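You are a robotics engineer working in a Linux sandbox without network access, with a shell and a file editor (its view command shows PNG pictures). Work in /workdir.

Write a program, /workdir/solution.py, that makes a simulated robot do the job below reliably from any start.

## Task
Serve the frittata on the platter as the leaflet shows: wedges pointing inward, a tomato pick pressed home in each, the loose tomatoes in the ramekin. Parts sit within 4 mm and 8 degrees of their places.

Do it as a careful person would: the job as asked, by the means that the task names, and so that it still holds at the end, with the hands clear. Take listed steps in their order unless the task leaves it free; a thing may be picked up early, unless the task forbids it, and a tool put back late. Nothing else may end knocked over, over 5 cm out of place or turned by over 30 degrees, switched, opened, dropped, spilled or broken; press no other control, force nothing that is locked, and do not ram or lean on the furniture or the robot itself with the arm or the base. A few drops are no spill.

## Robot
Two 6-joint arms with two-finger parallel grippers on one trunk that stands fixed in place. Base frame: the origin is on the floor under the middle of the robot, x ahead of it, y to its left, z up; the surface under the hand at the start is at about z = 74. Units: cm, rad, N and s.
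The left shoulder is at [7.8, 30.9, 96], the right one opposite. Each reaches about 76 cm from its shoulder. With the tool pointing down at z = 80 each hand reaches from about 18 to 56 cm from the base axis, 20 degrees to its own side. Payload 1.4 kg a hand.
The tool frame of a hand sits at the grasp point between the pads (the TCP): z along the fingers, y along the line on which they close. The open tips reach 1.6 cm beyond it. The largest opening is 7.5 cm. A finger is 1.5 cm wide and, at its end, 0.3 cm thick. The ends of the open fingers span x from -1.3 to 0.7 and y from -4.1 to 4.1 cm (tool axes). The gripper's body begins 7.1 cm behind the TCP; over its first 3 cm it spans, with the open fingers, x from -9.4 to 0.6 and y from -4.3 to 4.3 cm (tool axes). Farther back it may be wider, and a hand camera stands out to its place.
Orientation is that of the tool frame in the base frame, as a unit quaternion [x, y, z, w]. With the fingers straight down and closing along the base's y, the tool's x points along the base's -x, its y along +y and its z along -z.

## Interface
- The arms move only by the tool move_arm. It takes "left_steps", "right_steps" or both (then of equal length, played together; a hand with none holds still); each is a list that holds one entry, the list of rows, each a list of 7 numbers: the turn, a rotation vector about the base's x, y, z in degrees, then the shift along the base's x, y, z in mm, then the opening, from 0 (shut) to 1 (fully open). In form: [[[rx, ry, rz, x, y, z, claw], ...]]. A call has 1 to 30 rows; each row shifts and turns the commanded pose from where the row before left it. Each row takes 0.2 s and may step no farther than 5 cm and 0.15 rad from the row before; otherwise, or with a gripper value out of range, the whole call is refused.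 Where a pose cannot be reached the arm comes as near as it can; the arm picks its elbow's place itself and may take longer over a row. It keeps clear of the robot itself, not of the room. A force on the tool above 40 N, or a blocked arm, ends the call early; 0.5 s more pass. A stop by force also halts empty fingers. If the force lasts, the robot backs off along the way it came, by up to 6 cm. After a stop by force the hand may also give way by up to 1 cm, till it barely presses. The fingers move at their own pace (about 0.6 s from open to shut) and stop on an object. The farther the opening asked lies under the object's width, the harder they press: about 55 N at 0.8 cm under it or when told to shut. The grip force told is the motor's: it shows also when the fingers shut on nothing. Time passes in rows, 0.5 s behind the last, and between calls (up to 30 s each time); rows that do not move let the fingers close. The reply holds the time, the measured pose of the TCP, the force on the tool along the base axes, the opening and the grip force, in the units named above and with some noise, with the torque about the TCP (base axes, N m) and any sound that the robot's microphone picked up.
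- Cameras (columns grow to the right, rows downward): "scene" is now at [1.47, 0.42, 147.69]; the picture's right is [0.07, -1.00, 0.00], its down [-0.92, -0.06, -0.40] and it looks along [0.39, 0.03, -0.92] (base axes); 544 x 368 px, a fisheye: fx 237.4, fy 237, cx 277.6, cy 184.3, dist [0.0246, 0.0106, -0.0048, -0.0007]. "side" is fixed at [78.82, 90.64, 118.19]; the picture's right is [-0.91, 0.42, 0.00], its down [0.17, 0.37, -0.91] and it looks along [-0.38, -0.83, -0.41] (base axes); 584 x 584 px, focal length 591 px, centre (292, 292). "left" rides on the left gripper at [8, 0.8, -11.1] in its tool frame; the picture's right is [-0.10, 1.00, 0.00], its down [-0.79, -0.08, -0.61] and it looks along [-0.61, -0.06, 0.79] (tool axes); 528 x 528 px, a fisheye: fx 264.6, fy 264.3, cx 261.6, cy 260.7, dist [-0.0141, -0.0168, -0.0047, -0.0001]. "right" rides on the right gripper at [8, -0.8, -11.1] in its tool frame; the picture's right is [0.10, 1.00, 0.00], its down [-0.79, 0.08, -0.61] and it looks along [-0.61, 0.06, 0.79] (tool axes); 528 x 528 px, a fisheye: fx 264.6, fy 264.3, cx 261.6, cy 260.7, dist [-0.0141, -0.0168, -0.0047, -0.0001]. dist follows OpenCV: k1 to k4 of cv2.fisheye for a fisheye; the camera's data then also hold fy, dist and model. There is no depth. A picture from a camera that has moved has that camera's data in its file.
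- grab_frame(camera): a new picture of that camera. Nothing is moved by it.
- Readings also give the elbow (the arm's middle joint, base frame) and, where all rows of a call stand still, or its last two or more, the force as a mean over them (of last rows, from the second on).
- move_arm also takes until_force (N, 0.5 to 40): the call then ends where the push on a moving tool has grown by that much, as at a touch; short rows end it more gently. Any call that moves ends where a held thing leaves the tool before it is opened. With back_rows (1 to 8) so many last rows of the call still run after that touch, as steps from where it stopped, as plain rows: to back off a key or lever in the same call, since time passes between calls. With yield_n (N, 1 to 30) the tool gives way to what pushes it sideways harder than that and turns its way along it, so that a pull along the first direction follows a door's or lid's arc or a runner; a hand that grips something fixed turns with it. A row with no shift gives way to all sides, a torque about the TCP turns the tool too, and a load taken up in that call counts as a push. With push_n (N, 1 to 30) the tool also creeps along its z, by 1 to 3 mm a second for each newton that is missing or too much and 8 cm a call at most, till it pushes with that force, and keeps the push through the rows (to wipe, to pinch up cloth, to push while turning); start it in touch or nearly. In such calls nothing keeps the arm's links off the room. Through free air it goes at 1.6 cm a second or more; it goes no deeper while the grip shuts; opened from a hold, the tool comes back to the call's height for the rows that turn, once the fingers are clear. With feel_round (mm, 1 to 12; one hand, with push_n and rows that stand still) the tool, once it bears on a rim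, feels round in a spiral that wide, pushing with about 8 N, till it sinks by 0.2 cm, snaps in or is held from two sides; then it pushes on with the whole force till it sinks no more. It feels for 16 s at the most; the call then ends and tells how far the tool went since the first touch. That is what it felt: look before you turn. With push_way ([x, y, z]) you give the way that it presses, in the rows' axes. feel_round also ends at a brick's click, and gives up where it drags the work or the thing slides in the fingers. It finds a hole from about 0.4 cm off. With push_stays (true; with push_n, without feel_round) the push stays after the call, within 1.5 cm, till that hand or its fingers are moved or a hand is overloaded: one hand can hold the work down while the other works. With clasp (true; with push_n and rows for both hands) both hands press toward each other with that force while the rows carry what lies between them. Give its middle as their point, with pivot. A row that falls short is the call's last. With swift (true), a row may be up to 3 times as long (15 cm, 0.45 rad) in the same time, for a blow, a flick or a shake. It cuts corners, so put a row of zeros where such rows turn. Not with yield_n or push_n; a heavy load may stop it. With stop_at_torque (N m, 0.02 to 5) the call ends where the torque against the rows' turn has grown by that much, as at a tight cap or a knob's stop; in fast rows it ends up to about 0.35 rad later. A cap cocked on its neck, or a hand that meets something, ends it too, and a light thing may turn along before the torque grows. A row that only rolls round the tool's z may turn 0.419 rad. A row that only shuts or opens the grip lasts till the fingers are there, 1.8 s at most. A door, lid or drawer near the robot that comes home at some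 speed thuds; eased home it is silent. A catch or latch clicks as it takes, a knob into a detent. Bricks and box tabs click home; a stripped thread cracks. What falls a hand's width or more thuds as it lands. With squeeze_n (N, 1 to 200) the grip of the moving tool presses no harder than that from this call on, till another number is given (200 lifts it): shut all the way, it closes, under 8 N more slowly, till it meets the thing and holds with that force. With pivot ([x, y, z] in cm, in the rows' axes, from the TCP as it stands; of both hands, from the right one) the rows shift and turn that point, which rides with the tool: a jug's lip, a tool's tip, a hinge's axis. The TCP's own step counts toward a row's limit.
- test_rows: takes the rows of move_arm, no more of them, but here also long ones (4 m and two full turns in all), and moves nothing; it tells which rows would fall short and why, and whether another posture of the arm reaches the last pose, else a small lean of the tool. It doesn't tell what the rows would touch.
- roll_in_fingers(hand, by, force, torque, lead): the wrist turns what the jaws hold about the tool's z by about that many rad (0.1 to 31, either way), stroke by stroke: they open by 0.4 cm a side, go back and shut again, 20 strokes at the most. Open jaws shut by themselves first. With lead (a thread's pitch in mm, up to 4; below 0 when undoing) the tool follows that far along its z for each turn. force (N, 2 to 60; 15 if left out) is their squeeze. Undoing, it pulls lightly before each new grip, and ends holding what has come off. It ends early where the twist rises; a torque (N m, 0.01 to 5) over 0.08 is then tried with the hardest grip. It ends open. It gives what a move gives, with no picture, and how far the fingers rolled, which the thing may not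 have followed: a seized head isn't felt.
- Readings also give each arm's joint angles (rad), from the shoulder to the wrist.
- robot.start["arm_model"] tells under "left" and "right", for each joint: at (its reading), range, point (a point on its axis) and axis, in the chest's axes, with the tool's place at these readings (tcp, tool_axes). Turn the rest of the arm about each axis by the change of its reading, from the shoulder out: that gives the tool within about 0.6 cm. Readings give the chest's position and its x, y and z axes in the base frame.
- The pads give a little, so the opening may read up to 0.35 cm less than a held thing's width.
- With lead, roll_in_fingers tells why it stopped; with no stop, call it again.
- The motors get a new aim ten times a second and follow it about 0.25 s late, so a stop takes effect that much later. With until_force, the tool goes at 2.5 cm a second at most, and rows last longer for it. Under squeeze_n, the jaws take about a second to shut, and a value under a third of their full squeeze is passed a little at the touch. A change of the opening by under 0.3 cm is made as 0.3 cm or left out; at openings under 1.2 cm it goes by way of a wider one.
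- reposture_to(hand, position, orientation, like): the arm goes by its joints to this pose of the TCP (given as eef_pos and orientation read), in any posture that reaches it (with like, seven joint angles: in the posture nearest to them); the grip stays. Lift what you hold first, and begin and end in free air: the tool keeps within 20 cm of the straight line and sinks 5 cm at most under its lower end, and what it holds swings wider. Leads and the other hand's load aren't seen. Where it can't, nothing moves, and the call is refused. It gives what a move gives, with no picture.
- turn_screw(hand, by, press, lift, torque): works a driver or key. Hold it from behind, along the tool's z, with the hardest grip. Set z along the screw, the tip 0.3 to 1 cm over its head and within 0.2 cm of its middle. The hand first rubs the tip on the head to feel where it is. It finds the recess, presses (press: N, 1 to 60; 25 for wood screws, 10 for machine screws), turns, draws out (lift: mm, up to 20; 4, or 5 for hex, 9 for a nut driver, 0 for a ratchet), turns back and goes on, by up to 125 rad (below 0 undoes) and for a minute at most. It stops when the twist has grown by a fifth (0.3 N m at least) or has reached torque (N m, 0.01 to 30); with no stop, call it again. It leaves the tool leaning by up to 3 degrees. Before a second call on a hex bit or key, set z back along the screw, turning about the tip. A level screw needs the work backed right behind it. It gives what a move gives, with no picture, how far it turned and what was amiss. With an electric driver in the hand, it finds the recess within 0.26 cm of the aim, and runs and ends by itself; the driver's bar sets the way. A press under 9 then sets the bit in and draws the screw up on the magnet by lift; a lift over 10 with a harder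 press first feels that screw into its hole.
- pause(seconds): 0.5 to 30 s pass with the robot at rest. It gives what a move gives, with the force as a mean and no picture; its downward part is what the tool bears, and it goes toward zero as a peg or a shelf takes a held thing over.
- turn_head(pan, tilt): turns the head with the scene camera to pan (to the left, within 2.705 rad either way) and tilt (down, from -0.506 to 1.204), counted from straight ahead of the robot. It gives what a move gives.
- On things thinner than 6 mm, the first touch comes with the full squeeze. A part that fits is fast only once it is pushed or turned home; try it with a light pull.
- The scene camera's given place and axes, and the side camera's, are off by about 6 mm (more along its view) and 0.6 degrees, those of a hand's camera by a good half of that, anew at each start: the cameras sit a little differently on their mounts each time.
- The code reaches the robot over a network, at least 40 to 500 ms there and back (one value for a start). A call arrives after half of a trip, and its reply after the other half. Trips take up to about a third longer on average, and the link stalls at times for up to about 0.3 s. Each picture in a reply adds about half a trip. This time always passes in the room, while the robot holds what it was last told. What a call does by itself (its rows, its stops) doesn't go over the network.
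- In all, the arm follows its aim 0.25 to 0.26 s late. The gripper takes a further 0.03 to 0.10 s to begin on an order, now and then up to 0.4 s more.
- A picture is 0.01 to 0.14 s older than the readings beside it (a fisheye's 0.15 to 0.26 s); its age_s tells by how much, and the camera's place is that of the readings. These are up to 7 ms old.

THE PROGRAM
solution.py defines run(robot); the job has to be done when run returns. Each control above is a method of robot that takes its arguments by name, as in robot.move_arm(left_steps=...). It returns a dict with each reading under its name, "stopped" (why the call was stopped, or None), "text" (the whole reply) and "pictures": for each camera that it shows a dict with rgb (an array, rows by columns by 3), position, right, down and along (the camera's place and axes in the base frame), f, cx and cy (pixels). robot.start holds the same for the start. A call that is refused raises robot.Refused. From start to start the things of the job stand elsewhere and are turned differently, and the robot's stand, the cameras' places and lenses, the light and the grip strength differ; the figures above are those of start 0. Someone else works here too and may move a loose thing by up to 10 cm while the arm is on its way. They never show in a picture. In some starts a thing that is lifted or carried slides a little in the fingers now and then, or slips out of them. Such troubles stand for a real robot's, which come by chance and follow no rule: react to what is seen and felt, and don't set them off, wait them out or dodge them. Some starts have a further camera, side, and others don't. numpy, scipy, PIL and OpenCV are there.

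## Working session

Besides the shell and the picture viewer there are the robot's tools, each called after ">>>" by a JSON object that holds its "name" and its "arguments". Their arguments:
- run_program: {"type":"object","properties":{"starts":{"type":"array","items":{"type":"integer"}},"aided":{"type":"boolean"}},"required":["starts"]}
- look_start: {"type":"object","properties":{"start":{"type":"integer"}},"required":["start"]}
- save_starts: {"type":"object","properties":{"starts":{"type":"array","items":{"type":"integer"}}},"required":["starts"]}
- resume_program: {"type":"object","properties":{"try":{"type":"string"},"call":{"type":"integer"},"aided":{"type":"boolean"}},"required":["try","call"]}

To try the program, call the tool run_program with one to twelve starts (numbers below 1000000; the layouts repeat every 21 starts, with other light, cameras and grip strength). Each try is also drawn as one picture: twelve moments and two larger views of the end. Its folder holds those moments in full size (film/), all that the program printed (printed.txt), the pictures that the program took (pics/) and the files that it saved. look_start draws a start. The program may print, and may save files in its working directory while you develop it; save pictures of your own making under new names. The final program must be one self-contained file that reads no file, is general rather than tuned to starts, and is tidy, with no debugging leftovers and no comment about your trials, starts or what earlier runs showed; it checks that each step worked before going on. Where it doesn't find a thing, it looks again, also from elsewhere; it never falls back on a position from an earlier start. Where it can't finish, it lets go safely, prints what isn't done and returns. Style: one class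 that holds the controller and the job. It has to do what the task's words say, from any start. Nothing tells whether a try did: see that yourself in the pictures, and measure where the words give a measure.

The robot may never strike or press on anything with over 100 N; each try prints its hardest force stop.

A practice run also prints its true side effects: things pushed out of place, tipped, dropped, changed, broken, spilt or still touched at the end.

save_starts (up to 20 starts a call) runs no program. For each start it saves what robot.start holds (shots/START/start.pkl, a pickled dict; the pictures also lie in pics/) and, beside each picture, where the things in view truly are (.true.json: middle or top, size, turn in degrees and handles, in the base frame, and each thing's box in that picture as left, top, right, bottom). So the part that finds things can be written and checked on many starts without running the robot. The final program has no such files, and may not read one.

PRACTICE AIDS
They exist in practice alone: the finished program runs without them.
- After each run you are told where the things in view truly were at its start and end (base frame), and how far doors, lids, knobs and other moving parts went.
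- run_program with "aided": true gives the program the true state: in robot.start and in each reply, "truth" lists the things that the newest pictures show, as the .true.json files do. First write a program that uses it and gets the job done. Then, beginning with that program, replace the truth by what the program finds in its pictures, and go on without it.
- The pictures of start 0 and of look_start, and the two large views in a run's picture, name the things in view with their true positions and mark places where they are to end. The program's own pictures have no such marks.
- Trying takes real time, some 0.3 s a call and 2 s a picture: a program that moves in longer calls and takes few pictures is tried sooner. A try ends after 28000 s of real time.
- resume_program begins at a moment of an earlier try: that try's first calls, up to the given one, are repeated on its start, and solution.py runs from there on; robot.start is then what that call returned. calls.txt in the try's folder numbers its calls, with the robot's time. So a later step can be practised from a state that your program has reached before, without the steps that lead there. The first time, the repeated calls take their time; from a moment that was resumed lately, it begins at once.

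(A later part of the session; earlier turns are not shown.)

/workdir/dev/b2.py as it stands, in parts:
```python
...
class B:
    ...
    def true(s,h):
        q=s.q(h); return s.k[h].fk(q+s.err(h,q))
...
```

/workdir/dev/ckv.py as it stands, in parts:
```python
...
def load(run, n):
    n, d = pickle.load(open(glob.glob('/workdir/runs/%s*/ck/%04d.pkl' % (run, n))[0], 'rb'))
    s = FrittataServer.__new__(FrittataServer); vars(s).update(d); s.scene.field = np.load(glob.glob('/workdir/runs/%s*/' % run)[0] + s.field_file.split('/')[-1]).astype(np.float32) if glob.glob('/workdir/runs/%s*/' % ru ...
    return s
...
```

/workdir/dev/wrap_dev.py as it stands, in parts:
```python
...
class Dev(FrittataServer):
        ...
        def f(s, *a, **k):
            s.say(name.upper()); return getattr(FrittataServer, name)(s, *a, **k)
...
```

View /workdir/v/a.png

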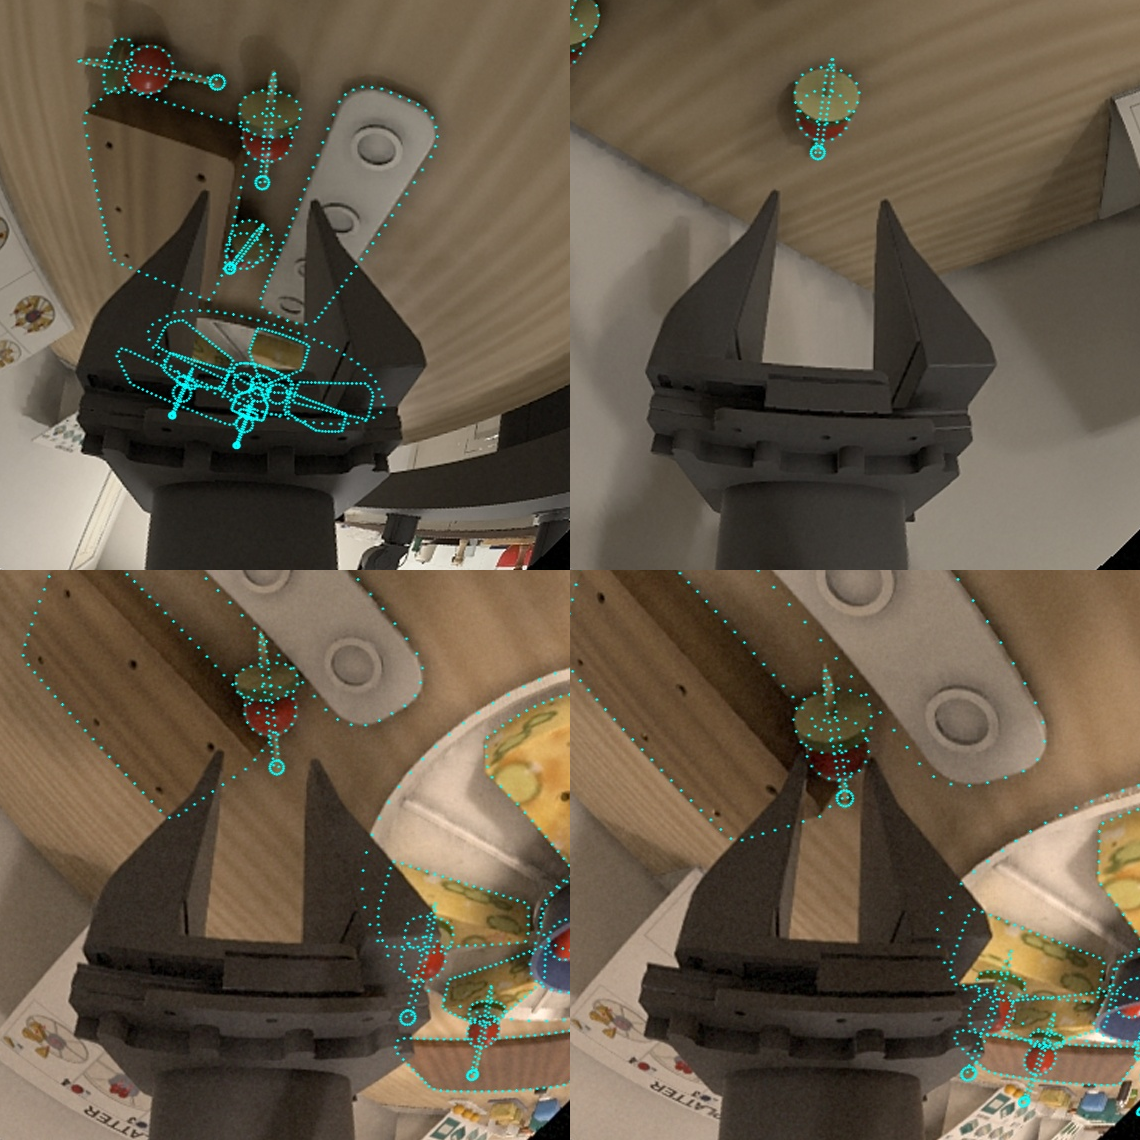

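```bash
cd /workdir; cut -c1-110 runs/068_start31/printed.txt | uniq -c; echo; cut -c1-110 runs/068_start100/printed.txt | uniq -c; ls runs/068_start31/pics | wc -l;  ls runs/068_start31/pics/*.png | sort -V | tail -30 | xargs -n1 basename | tr '\n' ' '; grep -n "^PAD\|^FINGERTIP\|^PICK_\|^HOLE\|^HEEL" src/a_geometry.py
```

```text
      3 trying again: the hand is not on the rim
      4 trying again: the wedge is not where it was
     14 trying again: the pick missed the hole
      1 not in place: pick (1 of 6)

      1 trying again: the hand is not on the rim
      3 trying again: the wedge is not where it was
      1 trying again: a pose was out of reach
     12 trying again: the pick missed the hole
      1 not in place: pick (2 of 6)
1246
2708_right.png 2716_right.png 2718_right.png 2720_right.png 2726_left.png 2738_left.png 2741_left.png 2747_left.png 2749_left.png 2753_right.png 2757_right.png 2764_right.png 2765_left.png 2771_right.png 2772_left.png 2776_right.png 2778_right.png 2786_right.png 2793_right.png 2800_right.png 2808_right.png 2814_right.png 2820_right.png 2829_right.png 2836_right.png 2838_right.png 2840_right.png 2843_right.png 2846_right.png 2849_right.png 315:HOLE = np.array([1.35, 0.0, 1.3])
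316:HEEL = np.array([4.2, 0.0, -1.3])
317:PICK_TIP = np.array([0.0, 0.0, -3.85])
318:PICK_SEAT = HOLE + 1.85 * UP
338:PAD = np.array([0.05, 0.0, 1.0])
339:FINGERTIP = np.array([0.2, 0.0, 1.3])
```

```bash
cd /workdir; python - <<'E'
import cv2,glob,numpy as np
fs=['068_start31/pics/2778_right.png','068_start31/pics/2793_right.png','068_start31/pics/2838_right.png']
L=sorted(glob.glob('runs/068_start100/pics/*_right.png'),key=lambda f:int(f.split('/')[-1].split('_')[0]))
fs=['runs/'+f for f in fs]+[L[-16],L[-13],L[-3]]
im=[cv2.resize((255*(cv2.imread(f)[100:430,100:430]/255.)**.7).astype(np.uint8),(520,520),interpolation=cv2.INTER_CUBIC) for f in fs]
cv2.imwrite('v/a.png',np.vstack([np.hstack(im[:3]),np.hstack(im[3:])])); print(fs)
E
```

```text
['runs/068_start31/pics/2778_right.png', 'runs/068_start31/pics/2793_right.png', 'runs/068_start31/pics/2838_right.png', 'runs/068_start100/pics/2756_right.png', 'runs/068_start100/pics/2776_right.png', 'runs/068_start100/pics/2828_right.png']
```

View /workdir/v/a.png

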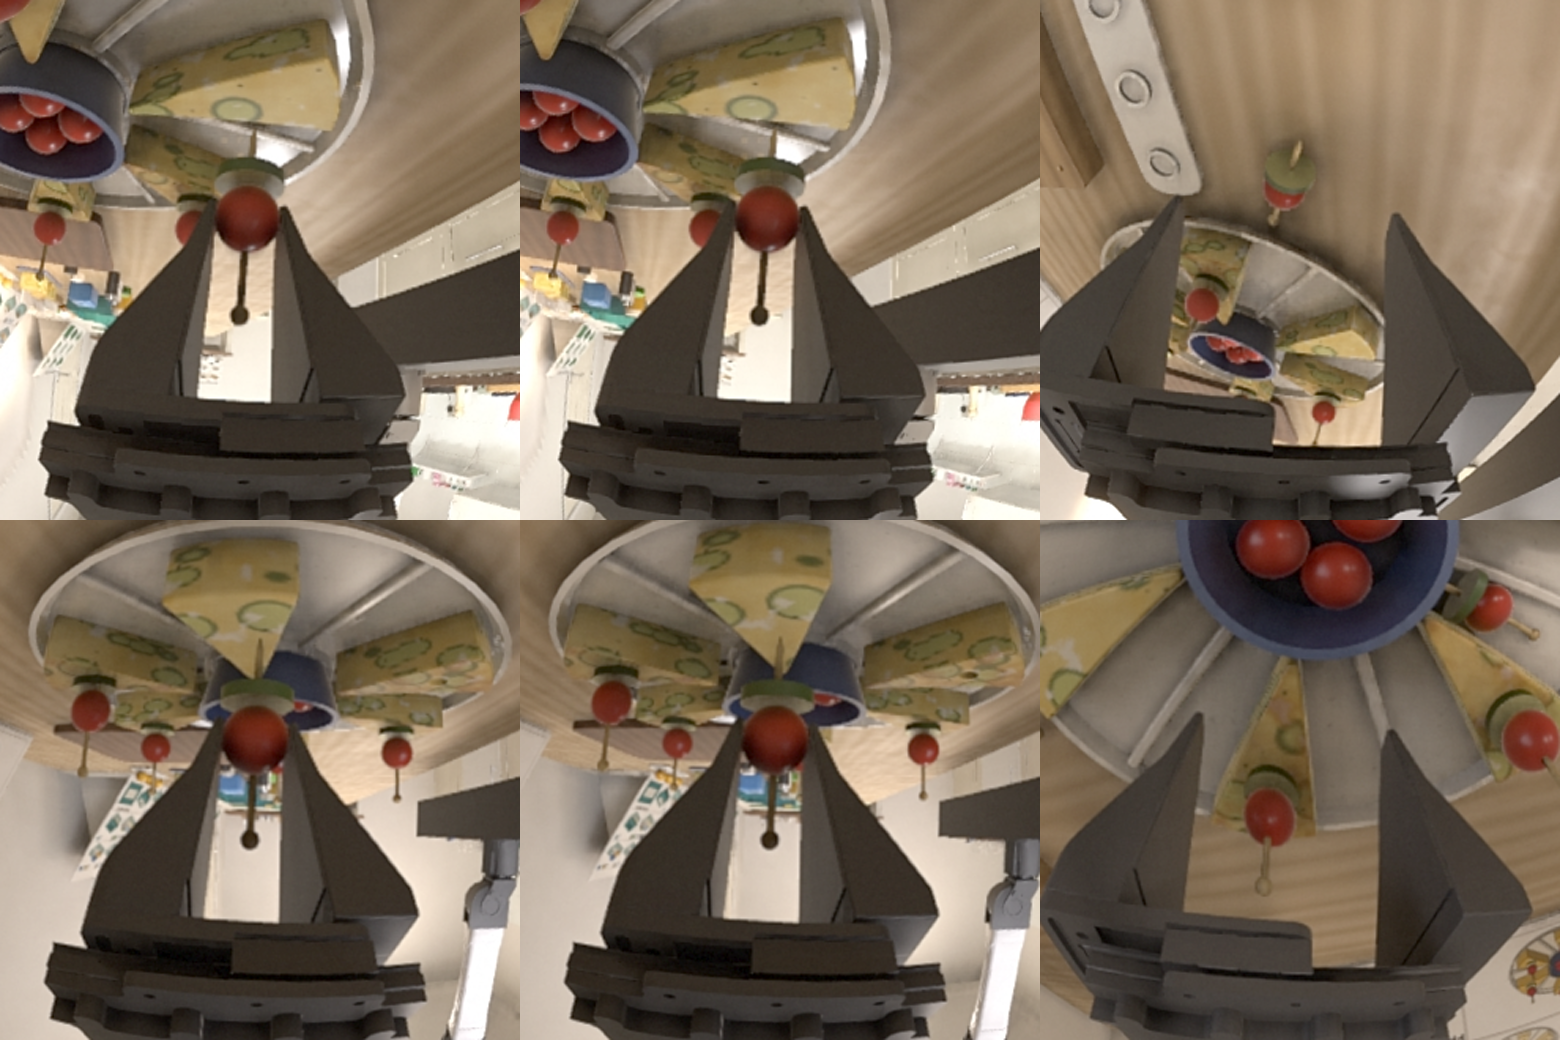

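```bash
cd /workdir; sed -n 255,420p src/a_geometry.py; grep -n -A28 "^def hole_depth" src/*.py | cut -d- -f3-
```

```text
def lag_terms(arm, q, way):
    """What the trailing of the joints is linear in: their friction, and an offset of the commanded pose."""
    loads, terms = joint_loads(arm, q), np.zeros((6, 30))
    for j in range(6):
        terms[j, 4 * j:4 * j + 4] = 1, way[j], loads[j], way[j] * abs(loads[j])
    jac = jacobian(arm, q)
    terms[:, 24:] = np.linalg.solve(jac.T @ jac + 1e-4 * np.eye(6), jac.T)
    return terms


def command_for(arm, reading, drive):
    """The command under which the joints stand at a reading, driven by these shares of their friction."""
    return reading + lag_terms(arm, reading, drive) @ arm.lag / 1e3


# ---------------------------------------------------------------- shapes

def ring(radius, z, count=32):
    return radius * polar(np.arange(count) * 2 * np.pi / count) + z * UP


def convex(points, tint=None, radius=None, hollow=False):
    """A convex part; one with a tint is looked for in pictures, one with a radius is a ball."""
    points = np.asarray(points, float)
    middle = points.mean(0)
    return Record(points=points, tint=tint, radius=radius, hollow=hollow, middle=middle, size=norm(points - middle).max(),
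                  planes=np.unique(ConvexHull(points).equations.round(4), axis=0))


def ball(radius, tint=None, at=0.0):
    rings = [ring(radius * np.cos(a), radius * np.sin(a), 10) for a in deg([-75, -45, -15, 15, 45, 75])]
    return convex(at + np.vstack(rings), tint, radius)


def prism(corners, bottom, top, tint=None):
    return convex([[x, y, z] for z in (bottom, top) for x, y in corners], tint)


def dish(low_radius, bottom, high_radius, top, tint, count):
    return convex(np.vstack([ring(low_radius, bottom, count), ring(high_radius, top, count)]), tint, hollow=True)


def slab(length, width, height, corner, tint):
    arcs = [(np.sign(np.cos(a)) * (length / 2 - corner) + corner * np.cos(a), np.sign(np.sin(a)) * (width / 2 - corner) + corner * np.sin(a))
            for a in deg(np.add.outer([0, 90, 180, 270], [1, 30, 60, 89]).ravel())]
    return prism(arcs, 0, height, tint)


def pick_parts(at):
    """A tomato, the green slice under it, the stick and its knob."""
    return [ball(1.17, "red", at), convex(at + np.vstack([ring(1.33, -1.82), ring(1.33, -1.28)]), "green"),
            convex(at + np.vstack([ring(0.14, 3.3, 6), ring(0.14, -2.9, 6), PICK_TIP])), ball(0.35, None, at + 3.37 * UP)]


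RIM = 14.71
FLOOR = 0.8
WEDGE_PLACE = 9.08
# Half of a wedge's outline, at mid height and at its faces; the edges between are rounded off.
WEDGE_OUTLINE = np.array([[(-4.32, 0.05), (-4.18, 0.235), (3.85, 2.485), (4.02, 2.39), (4.27, 1.2), (4.36, 0)],
                          [(-4.23, 0.01), (-4.13, 0.15), (3.8, 2.4), (3.94, 2.34), (4.18, 1.2), (4.27, 0)]])
HOLE = np.array([1.35, 0.0, 1.3])
HEEL = np.array([4.2, 0.0, -1.3])
PICK_TIP = np.array([0.0, 0.0, -3.85])
PICK_SEAT = HOLE + 1.85 * UP
SHAPES = {
    "platter": [dish(13.85, 0.2, RIM, 1.63, "white", 120), dish(3.72, FLOOR, 3.72, 1.3, None, 32)],
    "board": [slab(23.6, 22.6, 1.2, 2.0, "brown")],
    "holder": [slab(8.8, 15.0, 2.5, 0.6, "brown")],
    "tray": [slab(4.8, 21.8, 0.6, 1.6, "white")],
    "ramekin": [dish(3.5, 0.07, 4.3, 3.34, "blue", 48)],
    "tomato": [ball(1.17, "red")],
    "wedge": [convex([(x, side * y, z) for i, z in ((1, -1.24), (0, -1.15), (0, 1.18), (1, 1.27))
                      for x, y in WEDGE_OUTLINE[i] for side in (1, -1)], "egg")],
    "pick": pick_parts(0.0),
}
PIERCED_WEDGE = SHAPES["wedge"] + pick_parts(PICK_SEAT)
# Hollow things as lines in their section (radius, height, radius, height, half thickness).
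SECTIONS = {"platter": [(0, 0.4, 13.5, 0.4, 0.35), (13.8, 0.3, 14.35, 1.2, 0.38), (3.88, 0.4, 3.88, 1.0, 0.2)],
            "ramekin": [(0, 0.2, 3.2, 0.2, 0.2), (3.2, 0.2, 4.1, 3.2, 0.2)]}

# A finger from its tip backward: z, front edge, back edge, thickness.
FINGER = np.array([[1.6, 0.55, 0.0, 0.3], [0.9, 0.62, -0.7, 0.38], [0.0, 0.7, -1.7, 0.5], [-0.8, 0.75, -2.55, 0.7],
                   [-2.0, 0.8, -3.9, 1.25], [-3.5, 0.9, -5.5, 1.95], [-5.0, 1.0, -8.5, 2.6], [-6.5, 1.0, -9.0, 2.6]])
PAD = np.array([0.05, 0.0, 1.0])
FINGERTIP = np.array([0.2, 0.0, 1.3])
FINGER_PARTS = [(side, convex([[x, side * y, z] for z, front, back, thick in rows for x in (front, back) for y in (0, thick)]))
                for side in (1, -1) for rows in (FINGER[:4], FINGER[3:6], FINGER[5:] * [1, 1, 0.6, 1])]
FINGER_EDGES = np.array([[np.interp(-z, -FINGER[:, 0], FINGER[:, i]), 0, z] for i in (1, 2) for z in np.arange(1.6, -2.5, -0.1)])
PALM_PARTS = [prism([(-9.4, -4.5), (-9.4, 4.5), (0.9, 4.5), (0.9, -4.5)], -10, -6.5), prism(ring(3.2, 0, 12)[:, :2] - [4.4, 0], -20, -8)]


def hand_spheres():
    """The hand as rows of x, y, z, radius, and the side to which each one moves as the fingers open."""
    rows = []
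    for z in np.r_[1.6:-1:-0.5, -1.5:-7:-1.0]:
        front, back, thick = (np.interp(-z, -FINGER[:, 0], FINGER[:, i]) for i in (1, 2, 3))
        for x in np.linspace(back, front, 2 + int((front - back) / (0.8 if z > -1 else 1.5))):
            rows += [(x, side * y, z, 0 if z > -1 else 0.15, side) for side in (1, -1) for y in (0, thick)]
    rows += [(x, y, z, 1.2, 0) for x, y, z in zip(*grid(np.linspace(-8.4, -0.2, 6), np.linspace(-3.5, 3.5, 5), [-7.4, -9.3]))]
    rows += [(-4.4, 0, z, 3.6, 0) for z in (-11.5, -14, -16.5)] + [(x, 0, -12, 1.2, 0) for x in (0, 2, 4, 6)]
    return np.array(rows + [(8.9, y, -12, 1.7, 0) for y in (-0.8, 0.8)])


HAND = hand_spheres()


def hand_points(tool, gap, spheres=HAND):
    return apply(tool, spheres[:, :3] + np.multiply.outer(np.multiply.outer(gap, spheres[:, 4] / 2), [0, 1, 0]))


def true_angles(arm, reading=None, way=None):
    reading, way = (arm.reading, arm.way) if reading is None else (reading, way)
    return reading + joint_flaws(arm.flaws, joint_loads(arm, reading), way) + arm.slack


def true_pose(arm):
    return tool_pose(arm, true_angles(arm))


def hand_parts(tool, gap):
    fingers = [(part, tool @ pose(np.eye(3), [0, side * gap / 2, 0])) for side, part in FINGER_PARTS]
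    return fingers + [(part, tool) for part in PALM_PARTS]


def link_spheres(arm, q):
    """Centres and radii of spheres that fill the arm's links."""
    shoulder, elbow, end, wrist, _ = skeleton(arm, q)
    spans = [(shoulder, elbow, (0.4, 0.6, 0.8, 1.0), 5.0), (elbow, end, (0.2, 0.4, 0.6, 0.8), 4.8), (end, wrist, (0, 0.6), 4.2)]
    return (np.stack([a + t * (b - a) for a, b, steps, _ in spans for t in steps], -2),
            np.array([radius for _, _, steps, radius in spans for _ in steps]))


def arm_spheres(arm, q):
    """A coarse hull of a whole arm, to keep the two arms apart."""
    links, radii = link_spheres(arm, q)
    hand = [[-4.4, 0, -14], [-4.2, 0, -7], [-1, 0, -1], [7, 0, -12]]
    return np.concatenate([links, apply(tool_pose(arm, q), hand)], -2), np.r_[radii, 5, 7.5, 5, 4]


def distance_to(thing, points):
    """Signed distance from points to a thing, good up to a few cm."""
    local = apply(inverse(thing.pose), points)
    if thing.kind in SECTIONS:
        flat, out = np.c_[norm(local[:, :2]), local[:, 2]], []
        for r0, z0, r1, z1, thick in SECTIONS[thing.kind]:
            offset, span = flat - [r0, z0], np.array([r1 - r0, z1 - z0])
            out.append(norm(offset - np.outer(np.clip(offset @ span / (span @ span), 0, 1), span)) - thick)
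        if thing.kind == "platter":
            aside = flat[:, 0] * np.sin(wrap(heading(local), SECTOR))
            out.append(norm(np.c_[aside, flat[:, 0] - np.clip(flat[:, 0], 4, 14), np.maximum(flat[:, 1] - 0.95, 0)]) - 0.25)
        return np.min(out, 0)
    return np.min([norm(local - part.middle) - part.radius if part.radius
                   else (local @ part.planes[:, :3].T + part.planes[:, 3]).max(1) for part in thing.parts], 0)


def parts_of(things):
    return [(part, thing.pose) for thing in things for part in thing.parts]


def corners(thing):
    return np.vstack([part.points for part in thing.parts])


def pierced(thing):
    return len(thing.parts) == len(PIERCED_WEDGE)

src/b_wfind.py:203:def hole_depth(views, frame, others):
    """How much darker than its surroundings the spot of the hole is on a wedge in this pose; 0 if no view shows it."""
    spots = HOLE + np.vstack([[0, 0, 0], ring(0.13, 0, 6)])[:, None] + np.vstack([[0, 0, 0], ring(0.55, 0, 8)])
    total, weights = 0, 0.02
    for view in views:
        pixels, seen = in_sight(view, apply(frame, spots), parts_of(others))
        light, away = sample(view.colour, pixels)[..., 2], pos(view.eye) - apply(frame, HOLE)
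        weight = seen.all() * max(unit(away) @ frame[:3, 2] - 0.25, 0) * (20 / norm(away)) ** 2
        total, weights = total + weight * (np.percentile(light[:, 1:], 25, axis=1) - light[:, 0]).max(), weights + weight
    return total / weights


def among(thing, things):
    return any(thing is other for other in things)


def but(things, *left_out):
    return [thing for thing in things if not among(thing, left_out)]


def hold_still(thing, loose, leeway=0.1):
    """Ties a thing to its pose, so that a single view moves it across the line of sight but not along it."""
    if loose:
        return let_rest(thing, min(4 * leeway, 0.8))
    if thing.kind in FIXTURES:
        return tie(thing, 0.001, 0.001, leeway, 0.01, let_rest(thing).anchor)
    return tie(thing, 0.2 * leeway, 0.2 * leeway, leeway, 0.05)
```

```bash
cd /workdir; python - <<'E'
import json,glob,collections
for d in sorted(glob.glob('shots/*'),key=lambda d:int(d.split('/')[1])):
    T={}
    for f in glob.glob(d+'/pics/*.true.json'):
        j=json.load(open(f)); 
        for u in (j if isinstance(j,list) else j.get('things',j.get('truth',[]))):
            if 'wedge' in u['name']: T[tuple(u['centre'])]=u.get('tilt')
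    print(d.split('/')[1],sorted(T.values()),end=' | ')
E
grep -h "HOLE" runs/0[456]*/dbg.txt | cut -c1-150 | sed 's/np.float64//g' | tail -30
```

```text
0 [0, 0, 0, 0, 0, 0] | 1 [0, 0, 0, 0, 10, 12] | 2 [0, 0, 0, 0, 0, 0] | 3 [0, 0, 0, 0, 0, 15] | 4 [0, 0, 0, 0, 0, 10] | 5 [0, 0, 0, 0, 0, 0] | 6 [0, 0, 0, 0, 0, 10] | 7 [0, 0, 0, 0, 11, 19] | 8 [0, 0, 0, 0, 0, 24] | 9 [0, 0, 0, 13, 16, 19] | 10 [0, 0, 0, 0, 0, 14] | 11 [0, 0, 0, 0, 0, 0] | 12 [0, 0, 0, 13, 20, 21] | 13 [0, 0, 0, 0, 0, 9] | 14 [0, 0, 0, 20, 21, 90] | 15 [0, 0, 0, 0, 9, 15] | 16 [0, 0, 0, 0, 21, 90] | 17 [0, 0, 0, 0, 0, 0] | 18 [0, 0, 0, 0, 0, 0] | 19 [0, 0, 0, 0, 0, 17] | [293 717s]   HOLE [(0.6212339991407526), (-0.1716259028510404)] True [-0.36  0.93  0.01] m0.94
[407 948s]   HOLE [(0.4954316293907668), (-0.18175400321758747)] True [-0.35  0.94  0.  ] m0.95
[427 996s]   HOLE [(0.3979156756391149), (-0.14049075023361823)] True [ 0.49 -0.87  0.01] m0.96
[671 1524s]   HOLE [(0.5585729915685055), (-0.16870226034101077)] True [ 0.49 -0.87  0.01] m0.94
[382 1073s]   HOLE [(0.6026134673730572), (-0.13445085732966439)] True [-0.36  0.93  0.02] m0.88
[311 848s]   HOLE [(0.1655666151865498), (-0.14289975371458594)] True [ 0.48 -0.88  0.01] m0.94
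[320 874s]   HOLE [(0.2675353641914695), (-0.14992608620706954)] True [ 0.48 -0.88  0.01] m0.95
[421 1139s]   HOLE [(0.22926050176194207), (-0.1417072313637079)] True [ 0.48 -0.87  0.  ] m0.94
[333 793s]   HOLE [(-0.12149299253823227), (-0.16274321098395156)] False [-0.48  0.88 -0.01] m0.95
[343 821s]   HOLE [(-0.1471933850849272), (-0.16869462837697655)] False [-0.48  0.87 -0.02] m0.96
[459 1104s]   HOLE [(-0.12793451616177803), (-0.14025716626123164)] False [ 0.48 -0.88 -0.  ] m0.95
[487 1168s]   HOLE [(0.0), (-0.15486497892782122)] True [0.72 0.7  0.01] m0.93
[1102 2667s]   HOLE [(-0.007884810713404997), (0.0)] False [-0.26  0.93  0.26] m0.00
[728 1908s]   HOLE [(0.0), (-0.0450238988531406)] False [ 0.77 -0.63 -0.04] m0.91
[802 2144s]   HOLE [(0.0), (-0.07057788630855776)] False [ 0.79 -0.61 -0.03] m0.95
```

```bash
cd /workdir; grep -l HOLE runs/0[456]*/dbg.txt | tr '\n' ' '; python - <<'E'
import cv2,glob,numpy as np
fs=sorted(glob.glob('runs/069_start100/ov/*_h?.jpg'))[:4]+sorted(glob.glob('runs/051_start37/ov/*_h?.jpg'))[:2]
im=[cv2.resize(cv2.imread(f)[100:560,150:610],(520,520),interpolation=cv2.INTER_CUBIC) for f in fs]
cv2.imwrite('v/a.png',np.vstack([np.hstack(im[:3]),np.hstack(im[3:])])); print(fs)
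E
```

```text
runs/040_start14/dbg.txt runs/043_start14/dbg.txt runs/043_start16/dbg.txt runs/051_start35/dbg.txt runs/051_start37/dbg.txt runs/069_start100/dbg.txt runs/069_start33/dbg.txt ['runs/069_start100/ov/0333_h0.jpg', 'runs/069_start100/ov/0333_h1.jpg', 'runs/069_start100/ov/0343_h0.jpg', 'runs/069_start100/ov/0343_h1.jpg', 'runs/051_start37/ov/0311_h0.jpg', 'runs/051_start37/ov/0311_h1.jpg']
```

View /workdir/v/a.png

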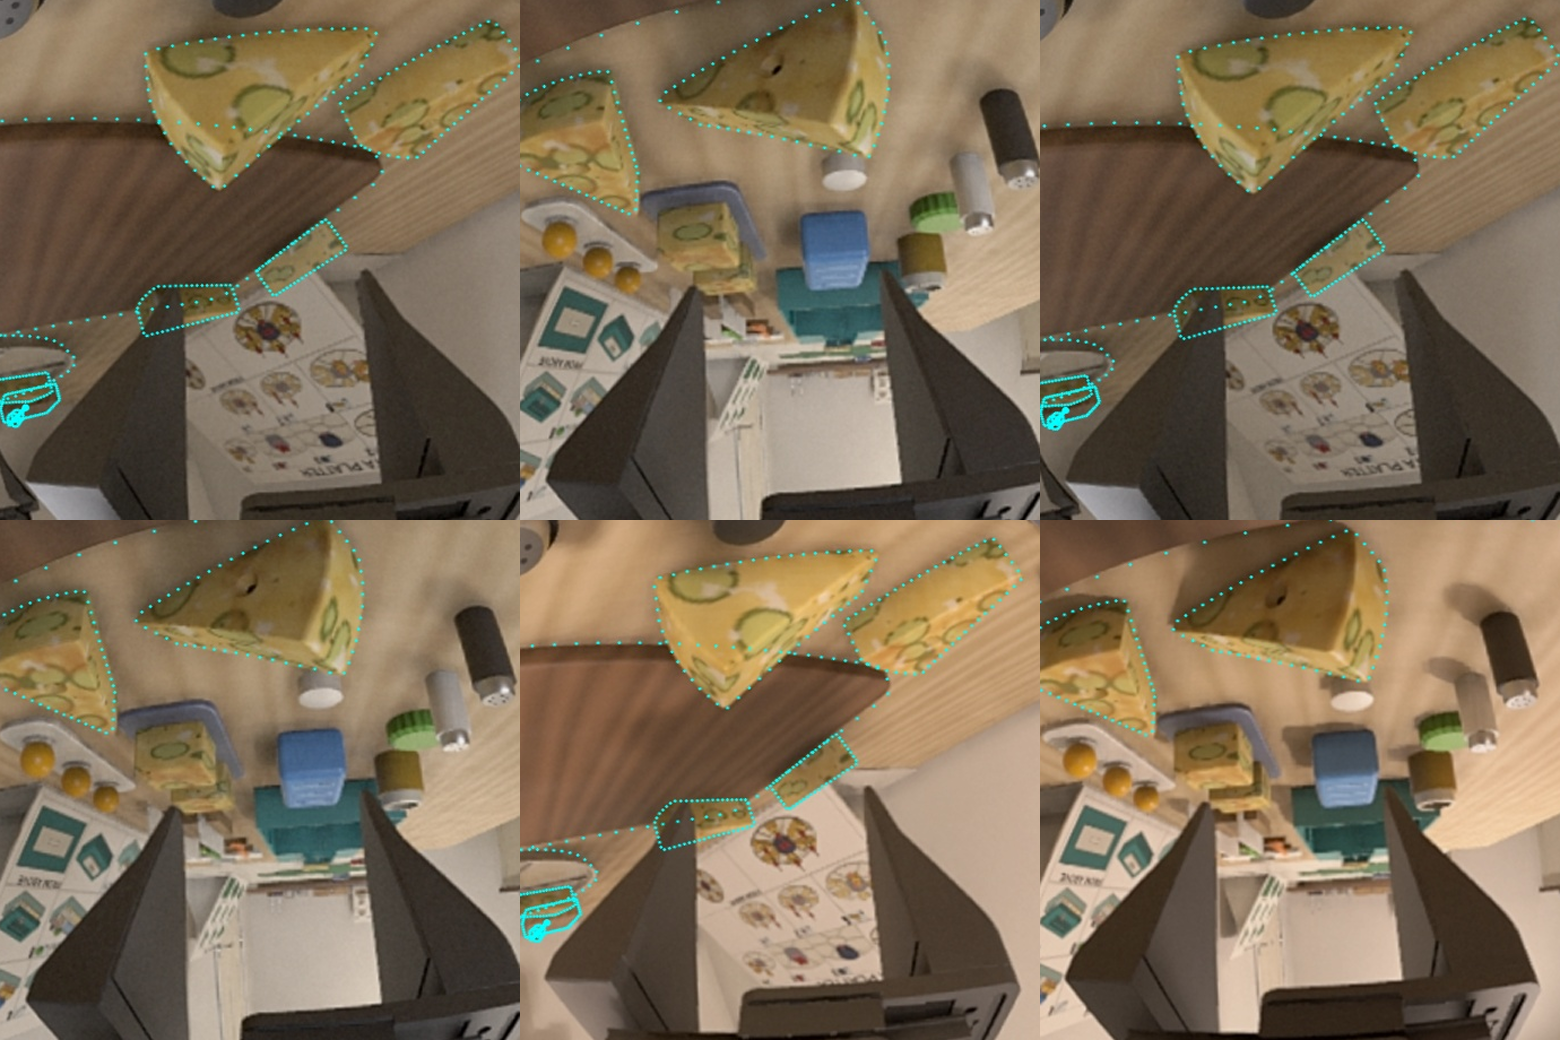

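```bash
cd /workdir; grep -l "ins/" dev/*.py | tr '\n' ' '; cat dev/k18.py | head -50; cat src/b_views.py | head -120
```

```text
dev/k15.py dev/k16.py dev/k17.py dev/k18.py dev/tt.py dev/wrap_dev.py from k15 import *
def res(f):
    s,thing,views,T=getins(f)
    if rim_gap(thing,pos(s.platter.pose))>=0 or len(views)<2: return []
    served=[s.platter,*s.all('ramekin','wedge',home=True)]
    if len(served)<5: return []
    try: s.refit(views,[thing,*served],[thing])
    except RuntimeError: return []
    P=truth(T,s.platter)
    if not P: return []
    d=np.mean([(pos(t.pose)-np.array(truth(T,t)['centre']))[:2] for t in served[1:] if clearly_seen(t)],0)
    off=pos(s.platter.pose)[:2]-P['centre'][:2]-d
    out=[]; steps=np.arange(-.6,.601,.02)
    for v in views:
        for k in range(6):
            for r0 in (6,9.5):
                a=k*SECTOR; r=np.arange(r0,r0+3.5,.25); e=polar(np.array(a+np.pi/2))
                pts=apply(s.platter.pose,r[:,None,None]*polar(np.array(a))+steps[:,None]*e+1.2*UP)
                px,seen=in_sight(v,pts,parts_of(but(s.scene.things,s.platter)),.15); ok=seen.all(1)
                if ok.sum()<8: continue
                p=sample(v.colour,px[ok])[...,2].mean(0); c=np.full(len(steps),-1.); c[13:-13]=2*p[13:-13]-p[:-26]-p[26:]
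                (o,),(h,)=peaks(ndimage.gaussian_filter1d(np.where(c>-1,c,0),2)[None],steps); ew=rot(s.platter.pose)@e; aw=pos(v.eye)-pts[ok].mean((0,1))
                out.append([o,h,*ew[:2],r[ok].mean(),aw@ew/aw[2],*off,v.arm.name=='left',int(f.split('start')[1].split('/')[0])])
    return out
if __name__=='__main__':
    from multiprocessing import Pool
    F=sorted(f for r in ('049','050') for f in glob.glob('../runs/%s*/ins/*.pkl'%r) if 'start14' not in f and 'start4/' not in f)
    with Pool(2) as p: R=np.array([x for r in p.map(res,F,4) for x in r])
    np.save('r18.npy',R)


# ---------------------------------------------------------------- pictures

# A pixel is described by how yellow, how red and how bright it is; a tint is a direction in that space.
TINTS = {"red": (0, 1, 0), "egg": (1, -1.5, 0), "green": (0.4, -1, 0), "blue": (-1, 0, -0.2), "white": (-1, 0, 0),
         "brown": (0, 4, -0.1)}
# By how much a tint must exceed the table's to count at all, and to count in full.
RAMPS = {"red": (0.3, 0.6), "egg": (0.08, 0.25), "green": (0.04, 0.14), "blue": (0.5, 0.65), "white": (0.06, 0.18),
         "brown": (0.05, 0.3)}
LENS_CIRCLE = 272
JOINT_SLACK = 0.0025
EDGE_DOUBT = 0.8


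def camera_pose(picture):
    axes = np.array([picture[key] for key in ("right", "down", "along")]).T
    return pose(Rotation.from_matrix(axes).as_matrix(), picture["position"])


def make_view(picture, arm, other):
    """A picture of a hand's camera, with its colours, its place and how far the robot lets it see."""
    red, green, blue = cv2.split(np.log(cv2.GaussianBlur(picture["rgb"].astype(np.float32), (0, 0), 0.7) + 4))
    view = Record(arm=arm, rgb=picture["rgb"], colour=cv2.merge([(red + green) / 2 - blue, red - green, (red + green + blue) / 3]),
                  focal=np.array([picture["f"], picture["fy"]]), centre=np.array([picture["cx"], picture["cy"]]),
                  dist=picture["dist"], reading=read_angles(arm, camera_pose(picture) @ inverse(arm.seat)),
                  way=arm.way, slack=np.zeros(6))
    view.loads = joint_loads(arm, view.reading)
    view.tool, view.eye = mounted(view, arm.flaws)
    height, width = view.rgb.shape[:2]
    pixels = np.stack(np.meshgrid(np.arange(1, width, 2.0), np.arange(1, height, 2.0)), -1)
    rays = rays_of(view, pixels.reshape(-1, 2))
    depth = np.where(norm(pixels - view.centre).ravel() < LENS_CIRCLE, np.inf, 0)
    for part, frame in hand_parts(view.tool, arm.gap) + hand_parts(true_pose(other), other.gap):
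        depth = np.minimum(depth, entry(part, frame, pos(view.eye), rays, 0.2))
    mount = apply(true_pose(other), [[2, 0, -12], [8, 0, -12]]), (3, 3)
    for spheres in (link_spheres(arm, view.reading), link_spheres(other, true_angles(other)), mount):
        for centre, radius in zip(*spheres):
            depth = np.minimum(depth, ball_entry(centre - pos(view.eye), radius + 0.5, rays))
    view.depth = np.pad(depth.reshape(pixels.shape[:2])[2:-2, 2:-2], 2).astype(np.float32)
    return view


def mounted(view, flaws):
    """The poses of the tool and of the camera, had the arm these flaws."""
    tool = tool_pose(view.arm, view.reading + joint_flaws(flaws, view.loads, view.way) + view.slack)
    tool = shifted(tool, flaws[24:] - view.arm.flaws[24:])
    return tool, tool @ view.arm.seat @ pose(turn(flaws[18:21]), flaws[21:24])


def remount(views):
    """Forgets what a fit has told of the hands' own places in these views."""
    for view in views:
        view.slack = np.zeros(6)
        view.tool, view.eye = mounted(view, view.arm.flaws)


def lens(view, angle):
    return 1 + np.polyval([*view.dist[::-1], 0], angle ** 2)


def project(view, points):
    local = (points - pos(view.eye)) @ rot(view.eye)
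    aside = norm(local[..., :2]) + 1e-9
    angle = np.arctan2(aside, local[..., 2])
    return local[..., :2] * (angle * lens(view, np.minimum(angle, 1.2)) / aside)[..., None] * view.focal + view.centre


def rays_of(view, pixels):
    flat = (pixels - view.centre) / view.focal
    angle = bent = norm(flat)
    for _ in range(4):
        angle = bent / lens(view, np.minimum(angle, 1.2))
    return np.c_[unit(flat) * np.sin(angle)[:, None], np.cos(angle)] @ rot(view.eye).T


def sample(image, pixels, mode=cv2.INTER_LINEAR):
    """The image's values at any array of pixels."""
    count = pixels.size // 2
    rows = np.resize((pixels - 0.5).astype(np.float32), (count // 512 + 1, 512, 2))
    values = cv2.remap(image, rows, None, mode, borderMode=cv2.BORDER_REPLICATE)
    return values.reshape(-1, *image.shape[2:])[:count].reshape(pixels.shape[:-1] + image.shape[2:]).astype(np.float32)


def ball_entry(centre, radius, rays):
    along = rays @ centre
    inside = radius ** 2 - centre @ centre + along ** 2
    return np.where((inside > 0) & (along > 0), along - np.sqrt(np.abs(inside)), np.inf)


def entry(part, frame, eye, rays, pad=0.0):
    """How far rays from the eye go until they enter the part."""
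    eye, rays = apply(inverse(frame), eye), rays @ rot(frame)
    if part.radius:
        return ball_entry(part.middle - eye, part.radius + pad, rays)
    out = np.full(len(rays), np.inf)
    aside = part.middle - eye
    near = norm(np.cross(rays, aside)) < part.size + pad + 0.5
    slope = rays[near] @ part.planes[:, :3].T + 1e-9
    cut = -(part.planes[:, :3] @ eye + part.planes[:, 3] - pad) / slope
    first, last = np.where(slope < 0, cut, 0).max(1, initial=0), np.where(slope > 0, cut, np.inf).min(1, initial=np.inf)
    through_opening = part.hollow & (np.abs(eye[2] + first * rays[near, 2] - part.points[:, 2].max() - pad) < 0.01)
    out[near] = np.where(first < last, np.where(through_opening, last, first), np.inf)
    return out


def in_sight(view, points, blockers=(), pad=0.03):
    """The pixels of points, and which of the points neither the robot nor a blocking part hides."""
    pixels, away = project(view, points), points - pos(view.eye)
    seen = sample(view.depth, pixels / 2, cv2.INTER_NEAREST) > norm(away)
    for part, frame in blockers:
        if seen.any():
            seen[seen] = entry(part, frame, pos(view.eye), unit(away[seen]), pad) > norm(away[seen])
    return pixels, seen


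def outline(part, eye):
    """Points on the part's silhouette as seen from the eye, with their tangents."""
    count = int(np.clip(14 * part.size + 20, 36, 130))
    ahead = unit(part.middle - eye)
```

```bash
cd /workdir; sed -n 1,30p dev/k15.py | cut -c1-260; cat src/b_wfind.py | sed -n 1,200p
```

```text
from off import *
import lib
def getins(f):
    st,hand,pics,ways,T=pickle.load(open(f,'rb'))
    arms=st['arms']; arm=[a for a in arms if a.name==hand][0]; other=[a for a in arms if a is not arm][0]
    for t in st['things']: t.parts=lib.PIERCED_WEDGE if pierced(t) else lib.SHAPES[t.kind]
    views=[]
    for p,w in zip(pics,ways): arm.way=w; views.append(make_view(p,arm,other))
    s=FrittataServer.__new__(FrittataServer); s.scene=Record(things=st['things']); s.arms=arms; s.platter=st['platter']; s.lost=[]
    return s,st['thing'],views,T
def truth(T,t):
    m=[u for u in T if u['name'].split()[-1]==t.kind]
    return min(m,key=lambda u:norm(np.array(u['centre'])-pos(t.pose))) if m else None
def one(f):
    s,thing,views,T=getins(f)
    if rim_gap(thing,pos(s.platter.pose))>=0 or len(views)<2: return
    served=[s.platter,*s.all('ramekin','wedge',home=True)]
    try: s.refit(views,[thing,*served],[thing])
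    except RuntimeError: return
    P=truth(T,s.platter)
    if not P: return
    out=[]
    for t in [thing]+but(served,thing):
        u=truth(T,t)
        if u and t is not s.platter and t.kind in('wedge','ramekin') and clearly_seen(t):
            out.append((t.kind,t is thing,pierced(t),(pos(t.pose)-pos(s.platter.pose))[:2]-(np.array(u['centre'])-P['centre'])[:2],heading(pos(t.pose)-pos(s.platter.pose)),t.shown))
    return dict(f=f,hand=views[0].arm.name,n=len(views),out=out,abs=pos(s.platter.pose)[:2]-P['centre'][:2],yaw=np.degrees(wrap(heading(s.platter.pose[:3,0])-deg(P['yaw']+90),SECTOR)),eyes=[pos(v.eye)-pos(s.platter.pose) for v in views],shown=s.platter.shown)
if __name__=='__main__':
    from multiprocessing import Pool
    F=sorted(f for r in sys.argv[2:] for f in glob.glob('../runs/%s*/ins/*.pkl'%r))


# ---------------------------------------------------------------- finding things

CELL = 0.4
TURN_TIE = 0.02
MAP = np.stack(np.meshgrid(np.arange(20, 90, CELL), np.arange(-64, 74, CELL), [TABLE], indexing="ij"), -1)[:, :, 0]
EVERYWHERE = np.ones(MAP.shape[:2], bool)
COUNTS = {"platter": 1, "board": 1, "holder": 1, "tray": 1, "ramekin": 1, "tomato": 4, "wedge": 6, "pick": 6}
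FIXTURES = ("platter", "board", "holder", "tray")
# The heights above the table at which the origin of a thing lies when it rests flat.
RESTS = {"ramekin": (0, FLOOR), "tomato": (1.19, 1.19 + FLOOR, 1.59 + FLOOR), "pick": (1.19,), "wedge": (1.3, 1.3 + FLOOR, 2.5)}
LEAST_MATCH = {"wedge": 0.72, "tomato": 0.55, "ramekin": 0.6}
ON_ITS_SIDE = about(0, np.pi / 2) @ about(2, deg(15.6))
YAWS = about(2, deg(np.arange(0, 360, 10)))
# How a kind is searched for: the levels at which the views are merged, the heights of its origin, its rotations.
SEARCHES = {
    "platter": ((1.0,), (0,), YAWS[:1]), "ramekin": ((1.0, 2.6), (0,), YAWS[:1]), "board": ((1.1,), (0,), YAWS[:18]),
    "holder": ((2.3,), (0,), YAWS[:18]), "tray": ((0.5,), (0,), YAWS[:18]),
    "tomato": (np.arange(1.2, 6, 0.8), np.arange(1.2, 6, 0.8), YAWS[:1]),
    "wedge": ((0.7, 1.9, 3.1, 4.3), (1.3, 2.5), np.concatenate([YAWS, YAWS @ ON_ITS_SIDE])),
}


def tie(thing, tilt, yaw, aside, height, anchor=None):
    """Says how well the pose of a thing is known."""
    thing.anchor = thing.pose if anchor is None else anchor
    thing.hold = np.diag(np.array([tilt, tilt, yaw, aside, aside, height]) ** -2.0)
    return thing


def make_thing(kind, frame):
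    thing = Record(kind=kind, parts=SHAPES[kind], pose=frame, match=0.0, shown=0, due=0, sides=0, tries=0,
                   home=False, inspected=False, hole_seen=False)
    return tie(thing, *{"wedge": (0.2, 0.3, 2, 0.8), "pick": (0.3, 0.3, 2, 0.8), "tomato": (0.01, 0.01, 2, 0.8),
                        "ramekin": (0.03, 0.01, 2, 0.4)}.get(kind, (0.002, 0.2, 3, 0.02)))


def let_rest(thing, height=0.8):
    """Ties a thing to the surface under it if it seems to lie flat on it, and else loosely to its height."""
    rests = TABLE + np.array(RESTS.get(thing.kind, [0]))
    rest = rests[np.argmin(np.abs(rests - thing.pose[2, 3]))]
    rolls = thing.kind in ("tomato", "pick")
    if thing.kind == "pick":
        # Its knob lies on the table at the lowest.
        axis, slope = thing.pose[:3, 2], -0.26 - 0.3 * max(thing.pose[2, 3] - rests[0], 0)
        if axis[2] < slope:
            thing.pose = pose(turn_between(axis, polar(heading(axis)) + slope * UP) @ rot(thing.pose), pos(thing.pose))
    tilt, yaw = {"tomato": (0.001, 0.001), "ramekin": (0.05, 0.001), "platter": (0.05, 0.001)}.get(thing.kind, (0.3, 0.3))
    near = abs(rest - max(thing.pose[2, 3], rests[0])) < (0.4 if thing.kind == "ramekin" else 0.22)
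    if near and (rolls or thing.pose[2, 2] > np.cos(deg(4))):
        level = rot(thing.pose) if rolls else about(2, heading(thing.pose[:3, 0]))
        return tie(thing, tilt if rolls else 0.003, yaw, 2, 0.03, pose(level, [*thing.pose[:2, 3], rest]))
    return tie(thing, tilt, yaw, 2, height)


def fall(thing):
    """How far a thing falls when it is let go."""
    rests = TABLE + np.array(RESTS[thing.kind])
    return 0 if on_its_side(thing) else thing.pose[2, 3] - rests[rests < thing.pose[2, 3] + 0.3].max(initial=rests[0])


def table_colour(views):
    """The colour of the table in one camera; most of the near half of the map is bare."""
    colours = []
    for view in views:
        pixels, seen = in_sight(view, MAP[5:105:3, 50:290:3])
        colours.append(sample(view.colour, pixels[seen]))
    return np.median(np.concatenate(colours), 0)


def shares(views, points, tint, blockers=()):
    """The share of the views that show a tint at each point; near and steep views count most."""
    total, weights = 0, 1e-4
    for view in views:
        pixels, seen = in_sight(view, points, blockers)
        away, colour = points - pos(view.eye), sample(view.colour, pixels) - view.arm.table
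        weight = seen * (np.abs(away[..., 2]) + 2) / norm(away) ** 2
        total, weights = total + weight * np.interp(colour @ TINTS[tint], RAMPS[tint], (0, 1)), weights + weight
    return total / weights


def likely_poses(layers, kind, rotations, heights):
    """Poses at which a shape fills a volume of shares, with little around it: clusters of rivals, best first."""
    part = SHAPES[kind][0]
    steps = CELL * np.arange(-int(part.size / CELL) - 4, int(part.size / CELL) + 5)
    patch = np.stack(np.meshgrid(steps, steps, [0], indexing="ij"), -1)[:, :, 0]
    frames, scores = [], []
    for rotation, height in itertools.product(rotations, heights):
        local = np.array([patch + (level - height) * UP for level in layers]) @ rotation
        depth = (local @ part.planes[:, :3].T + part.planes[:, 3]).max(-1)
        inside, around = (depth < 0) & (depth > -3), (depth > 0.2) & (depth < 1.3)
        around &= (np.array(list(layers)) > height + (part.points @ rotation[2]).min())[:, None, None]
        if inside.any():
            kernels = inside / inside.sum() - 0.8 * around / around.sum()
            scores.append(sum(cv2.filter2D(share, -1, kernel, borderType=cv2.BORDER_CONSTANT) for share, kernel in zip(layers.values(), kernels)))
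            frames.append(pose(rotation, height * UP))
    scores, frames = np.array(scores), np.array(frames)
    best = scores.max(0)
    tops = np.argwhere((best == ndimage.maximum_filter(best, 7)) & (best > 0.1))
    clusters = []
    for i, j in sorted(tops, key=lambda top: -best[tuple(top)]):
        window = np.s_[max(i - 5, 0):i + 6, max(j - 5, 0):j + 6]
        local = scores[:, window[0], window[1]].reshape(len(frames), -1)
        rivals = []
        for k in np.argsort(-local.max(1)):
            frame = shifted(frames[k], MAP[window].reshape(-1, 3)[local[k].argmax()])
            if local[k].max() < 0.75 * best[i, j] or len(rivals) == 4:
                break
            if all(norm(twist_to(frame, rival) * [2, 2, 2, 0.6, 0.6, 1]) > 1 for rival in rivals):
                rivals.append(frame)
        clusters.append(rivals)
    return clusters


def pick_through(views, centre, blockers=()):
    """The pose of a pick with its tomato here that best explains the green around it, and how green that is."""
    yaw, rise = grid(deg(np.arange(0, 360, 10)), deg([-90, -65, -40, -15, 10, 35, 60, 90]))
    frames = pose(about(2, yaw) @ about(1, np.pi / 2 - rise), centre)
    slices = apply(frames, np.vstack([ring(1.1, -1.55, 12), ring(0.5, -1.8, 4)]))
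    green = shares(views, slices, "green", [*blockers, (SHAPES["tomato"][0], frames[0])]).mean(-1)
    return frames[green.argmax()], green.max()


def fitted(views, kind, frames, others):
    """The thing that fits the views best, from these first guesses at its pose."""
    rivals = []
    for frame in frames:
        rivals.append(make_thing(kind, frame))
        if kind in FIXTURES:
            adjust(views, rivals[-1:], (6, 4), others, reach=24)
        adjust(views, rivals[-1:], (4, 2, 1.2), others, reach=6)
        if rivals[-1].match > 0.8:
            break
    return max(rivals, key=lambda thing: thing.match * thing.shown ** 0.25)


def candidates(views, kind, known=(), area=EVERYWHERE):
    """Clusters of poses in an area of the map at which the views suggest a further thing of this kind."""
    (levels, heights, rotations), tint = SEARCHES[kind], SHAPES[kind][0].tint
    blockers = [(part, frame) for part, frame in parts_of(known) if part.tint in (tint, "blue")]
    layers = {level: np.zeros(area.shape, np.float32) for level in levels}
    for level, layer in layers.items():
        layer[area] = shares(views, MAP[area] + level * UP, tint, blockers)
    return likely_poses(layers, kind, rotations, heights)


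def find_things(views, known, area=EVERYWHERE):
    """The things in the views that are not among the known ones."""
    things = list(known)
    for kinds in (("ramekin",), ("wedge",), ("board",), ("holder",), ("tray",), ("tomato", "pick")):
        clusters = candidates(views, kinds[0], things, area) if any(missing(things, kind) for kind in kinds) else []
        for rivals in clusters[:40]:
            if any(missing(things, kind) for kind in kinds) and not taken(things, kinds[0], rivals[0]):
                thing = fitted(views, kinds[0], rivals, things)
                if "pick" in kinds:
                    frame, green = pick_through(views, pos(thing.pose), parts_of(things))
                    thing = fitted(views, "pick", [frame], things) if green > 0.35 else thing
                if missing(things, thing.kind) and plausible(views, thing, things):
                    thing.pose = let_rest(thing).anchor
                    things.append(thing)
    return things[len(known):]


def missing(things, kind):
    return COUNTS[kind] - sum(thing.kind == kind or (kind == "pick" and pierced(thing)) for thing in things)


def taken(things, kind, frame):
    """Whether a thing of this kind would lie in one of the things."""
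    middle = apply(frame, [SHAPES[kind][0].middle])
    size, round_thing = SHAPES[kind][0].size, kind in ("tomato", "pick")
    return any(distance_to(thing, middle)[0] < (0.9 if round_thing else 0.2)
               or (thing.kind == kind and norm(pos(thing.pose) - pos(frame)) < 0.6 * size)
               for thing in things if round_thing or thing.kind not in ("tomato", "pick"))


def plausible(views, thing, others):
    """Whether a fitted thing lies on the edges, is filled with its tint and has a place of its own."""
    part = thing.parts[0]
    inner = apply(thing.pose, part.middle + 0.75 * (part.points - part.middle))
    filled = shares(views, inner, part.tint, parts_of(others)).mean() if thing.kind in ("wedge", "tomato") else 1
    return (thing.match > LEAST_MATCH.get(thing.kind, 0.5) and thing.sides > 1 and filled > 0.55
            and -0.5 < apply(thing.pose, part.points)[:, 2].min() - TABLE < (5.5 if thing.kind == "pick" else 4)
            and not taken(others, thing.kind, thing.pose))


def align_ribs(views, platter, others):
    """Turns the model of the platter onto its ribs, which show as light strips between dark lines. Faint ones tell only of a large turn."""
    turns = deg(np.arange(-31, 31.1, 0.5))
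    rib, radius = grid(np.arange(6) * SECTOR, np.arange(6.0, 13.5))
    tops, aside = radius[:, None] * polar(turns[:, None] + rib) + 1.2 * UP, 0.4 * polar(turns[:, None] + rib + np.pi / 2)
    contrast = 0
    for view in views:
        pixels, seen = in_sight(view, apply(platter.pose, np.array([tops, tops + aside, tops - aside])), parts_of(others))
        middle, left, right = sample(view.colour, pixels)[..., 2]
        contrast += (np.clip(2 * np.minimum(middle - left, middle - right), -0.1, 0.4) * seen.all(0)).sum(1)
    (found,), (strength,) = peaks(contrast[None], turns)
    if strength > 3 or (strength > 1 and abs(found) > deg(4.5)):
        platter.pose = platter.pose @ pose(about(2, found), np.zeros(3))
```

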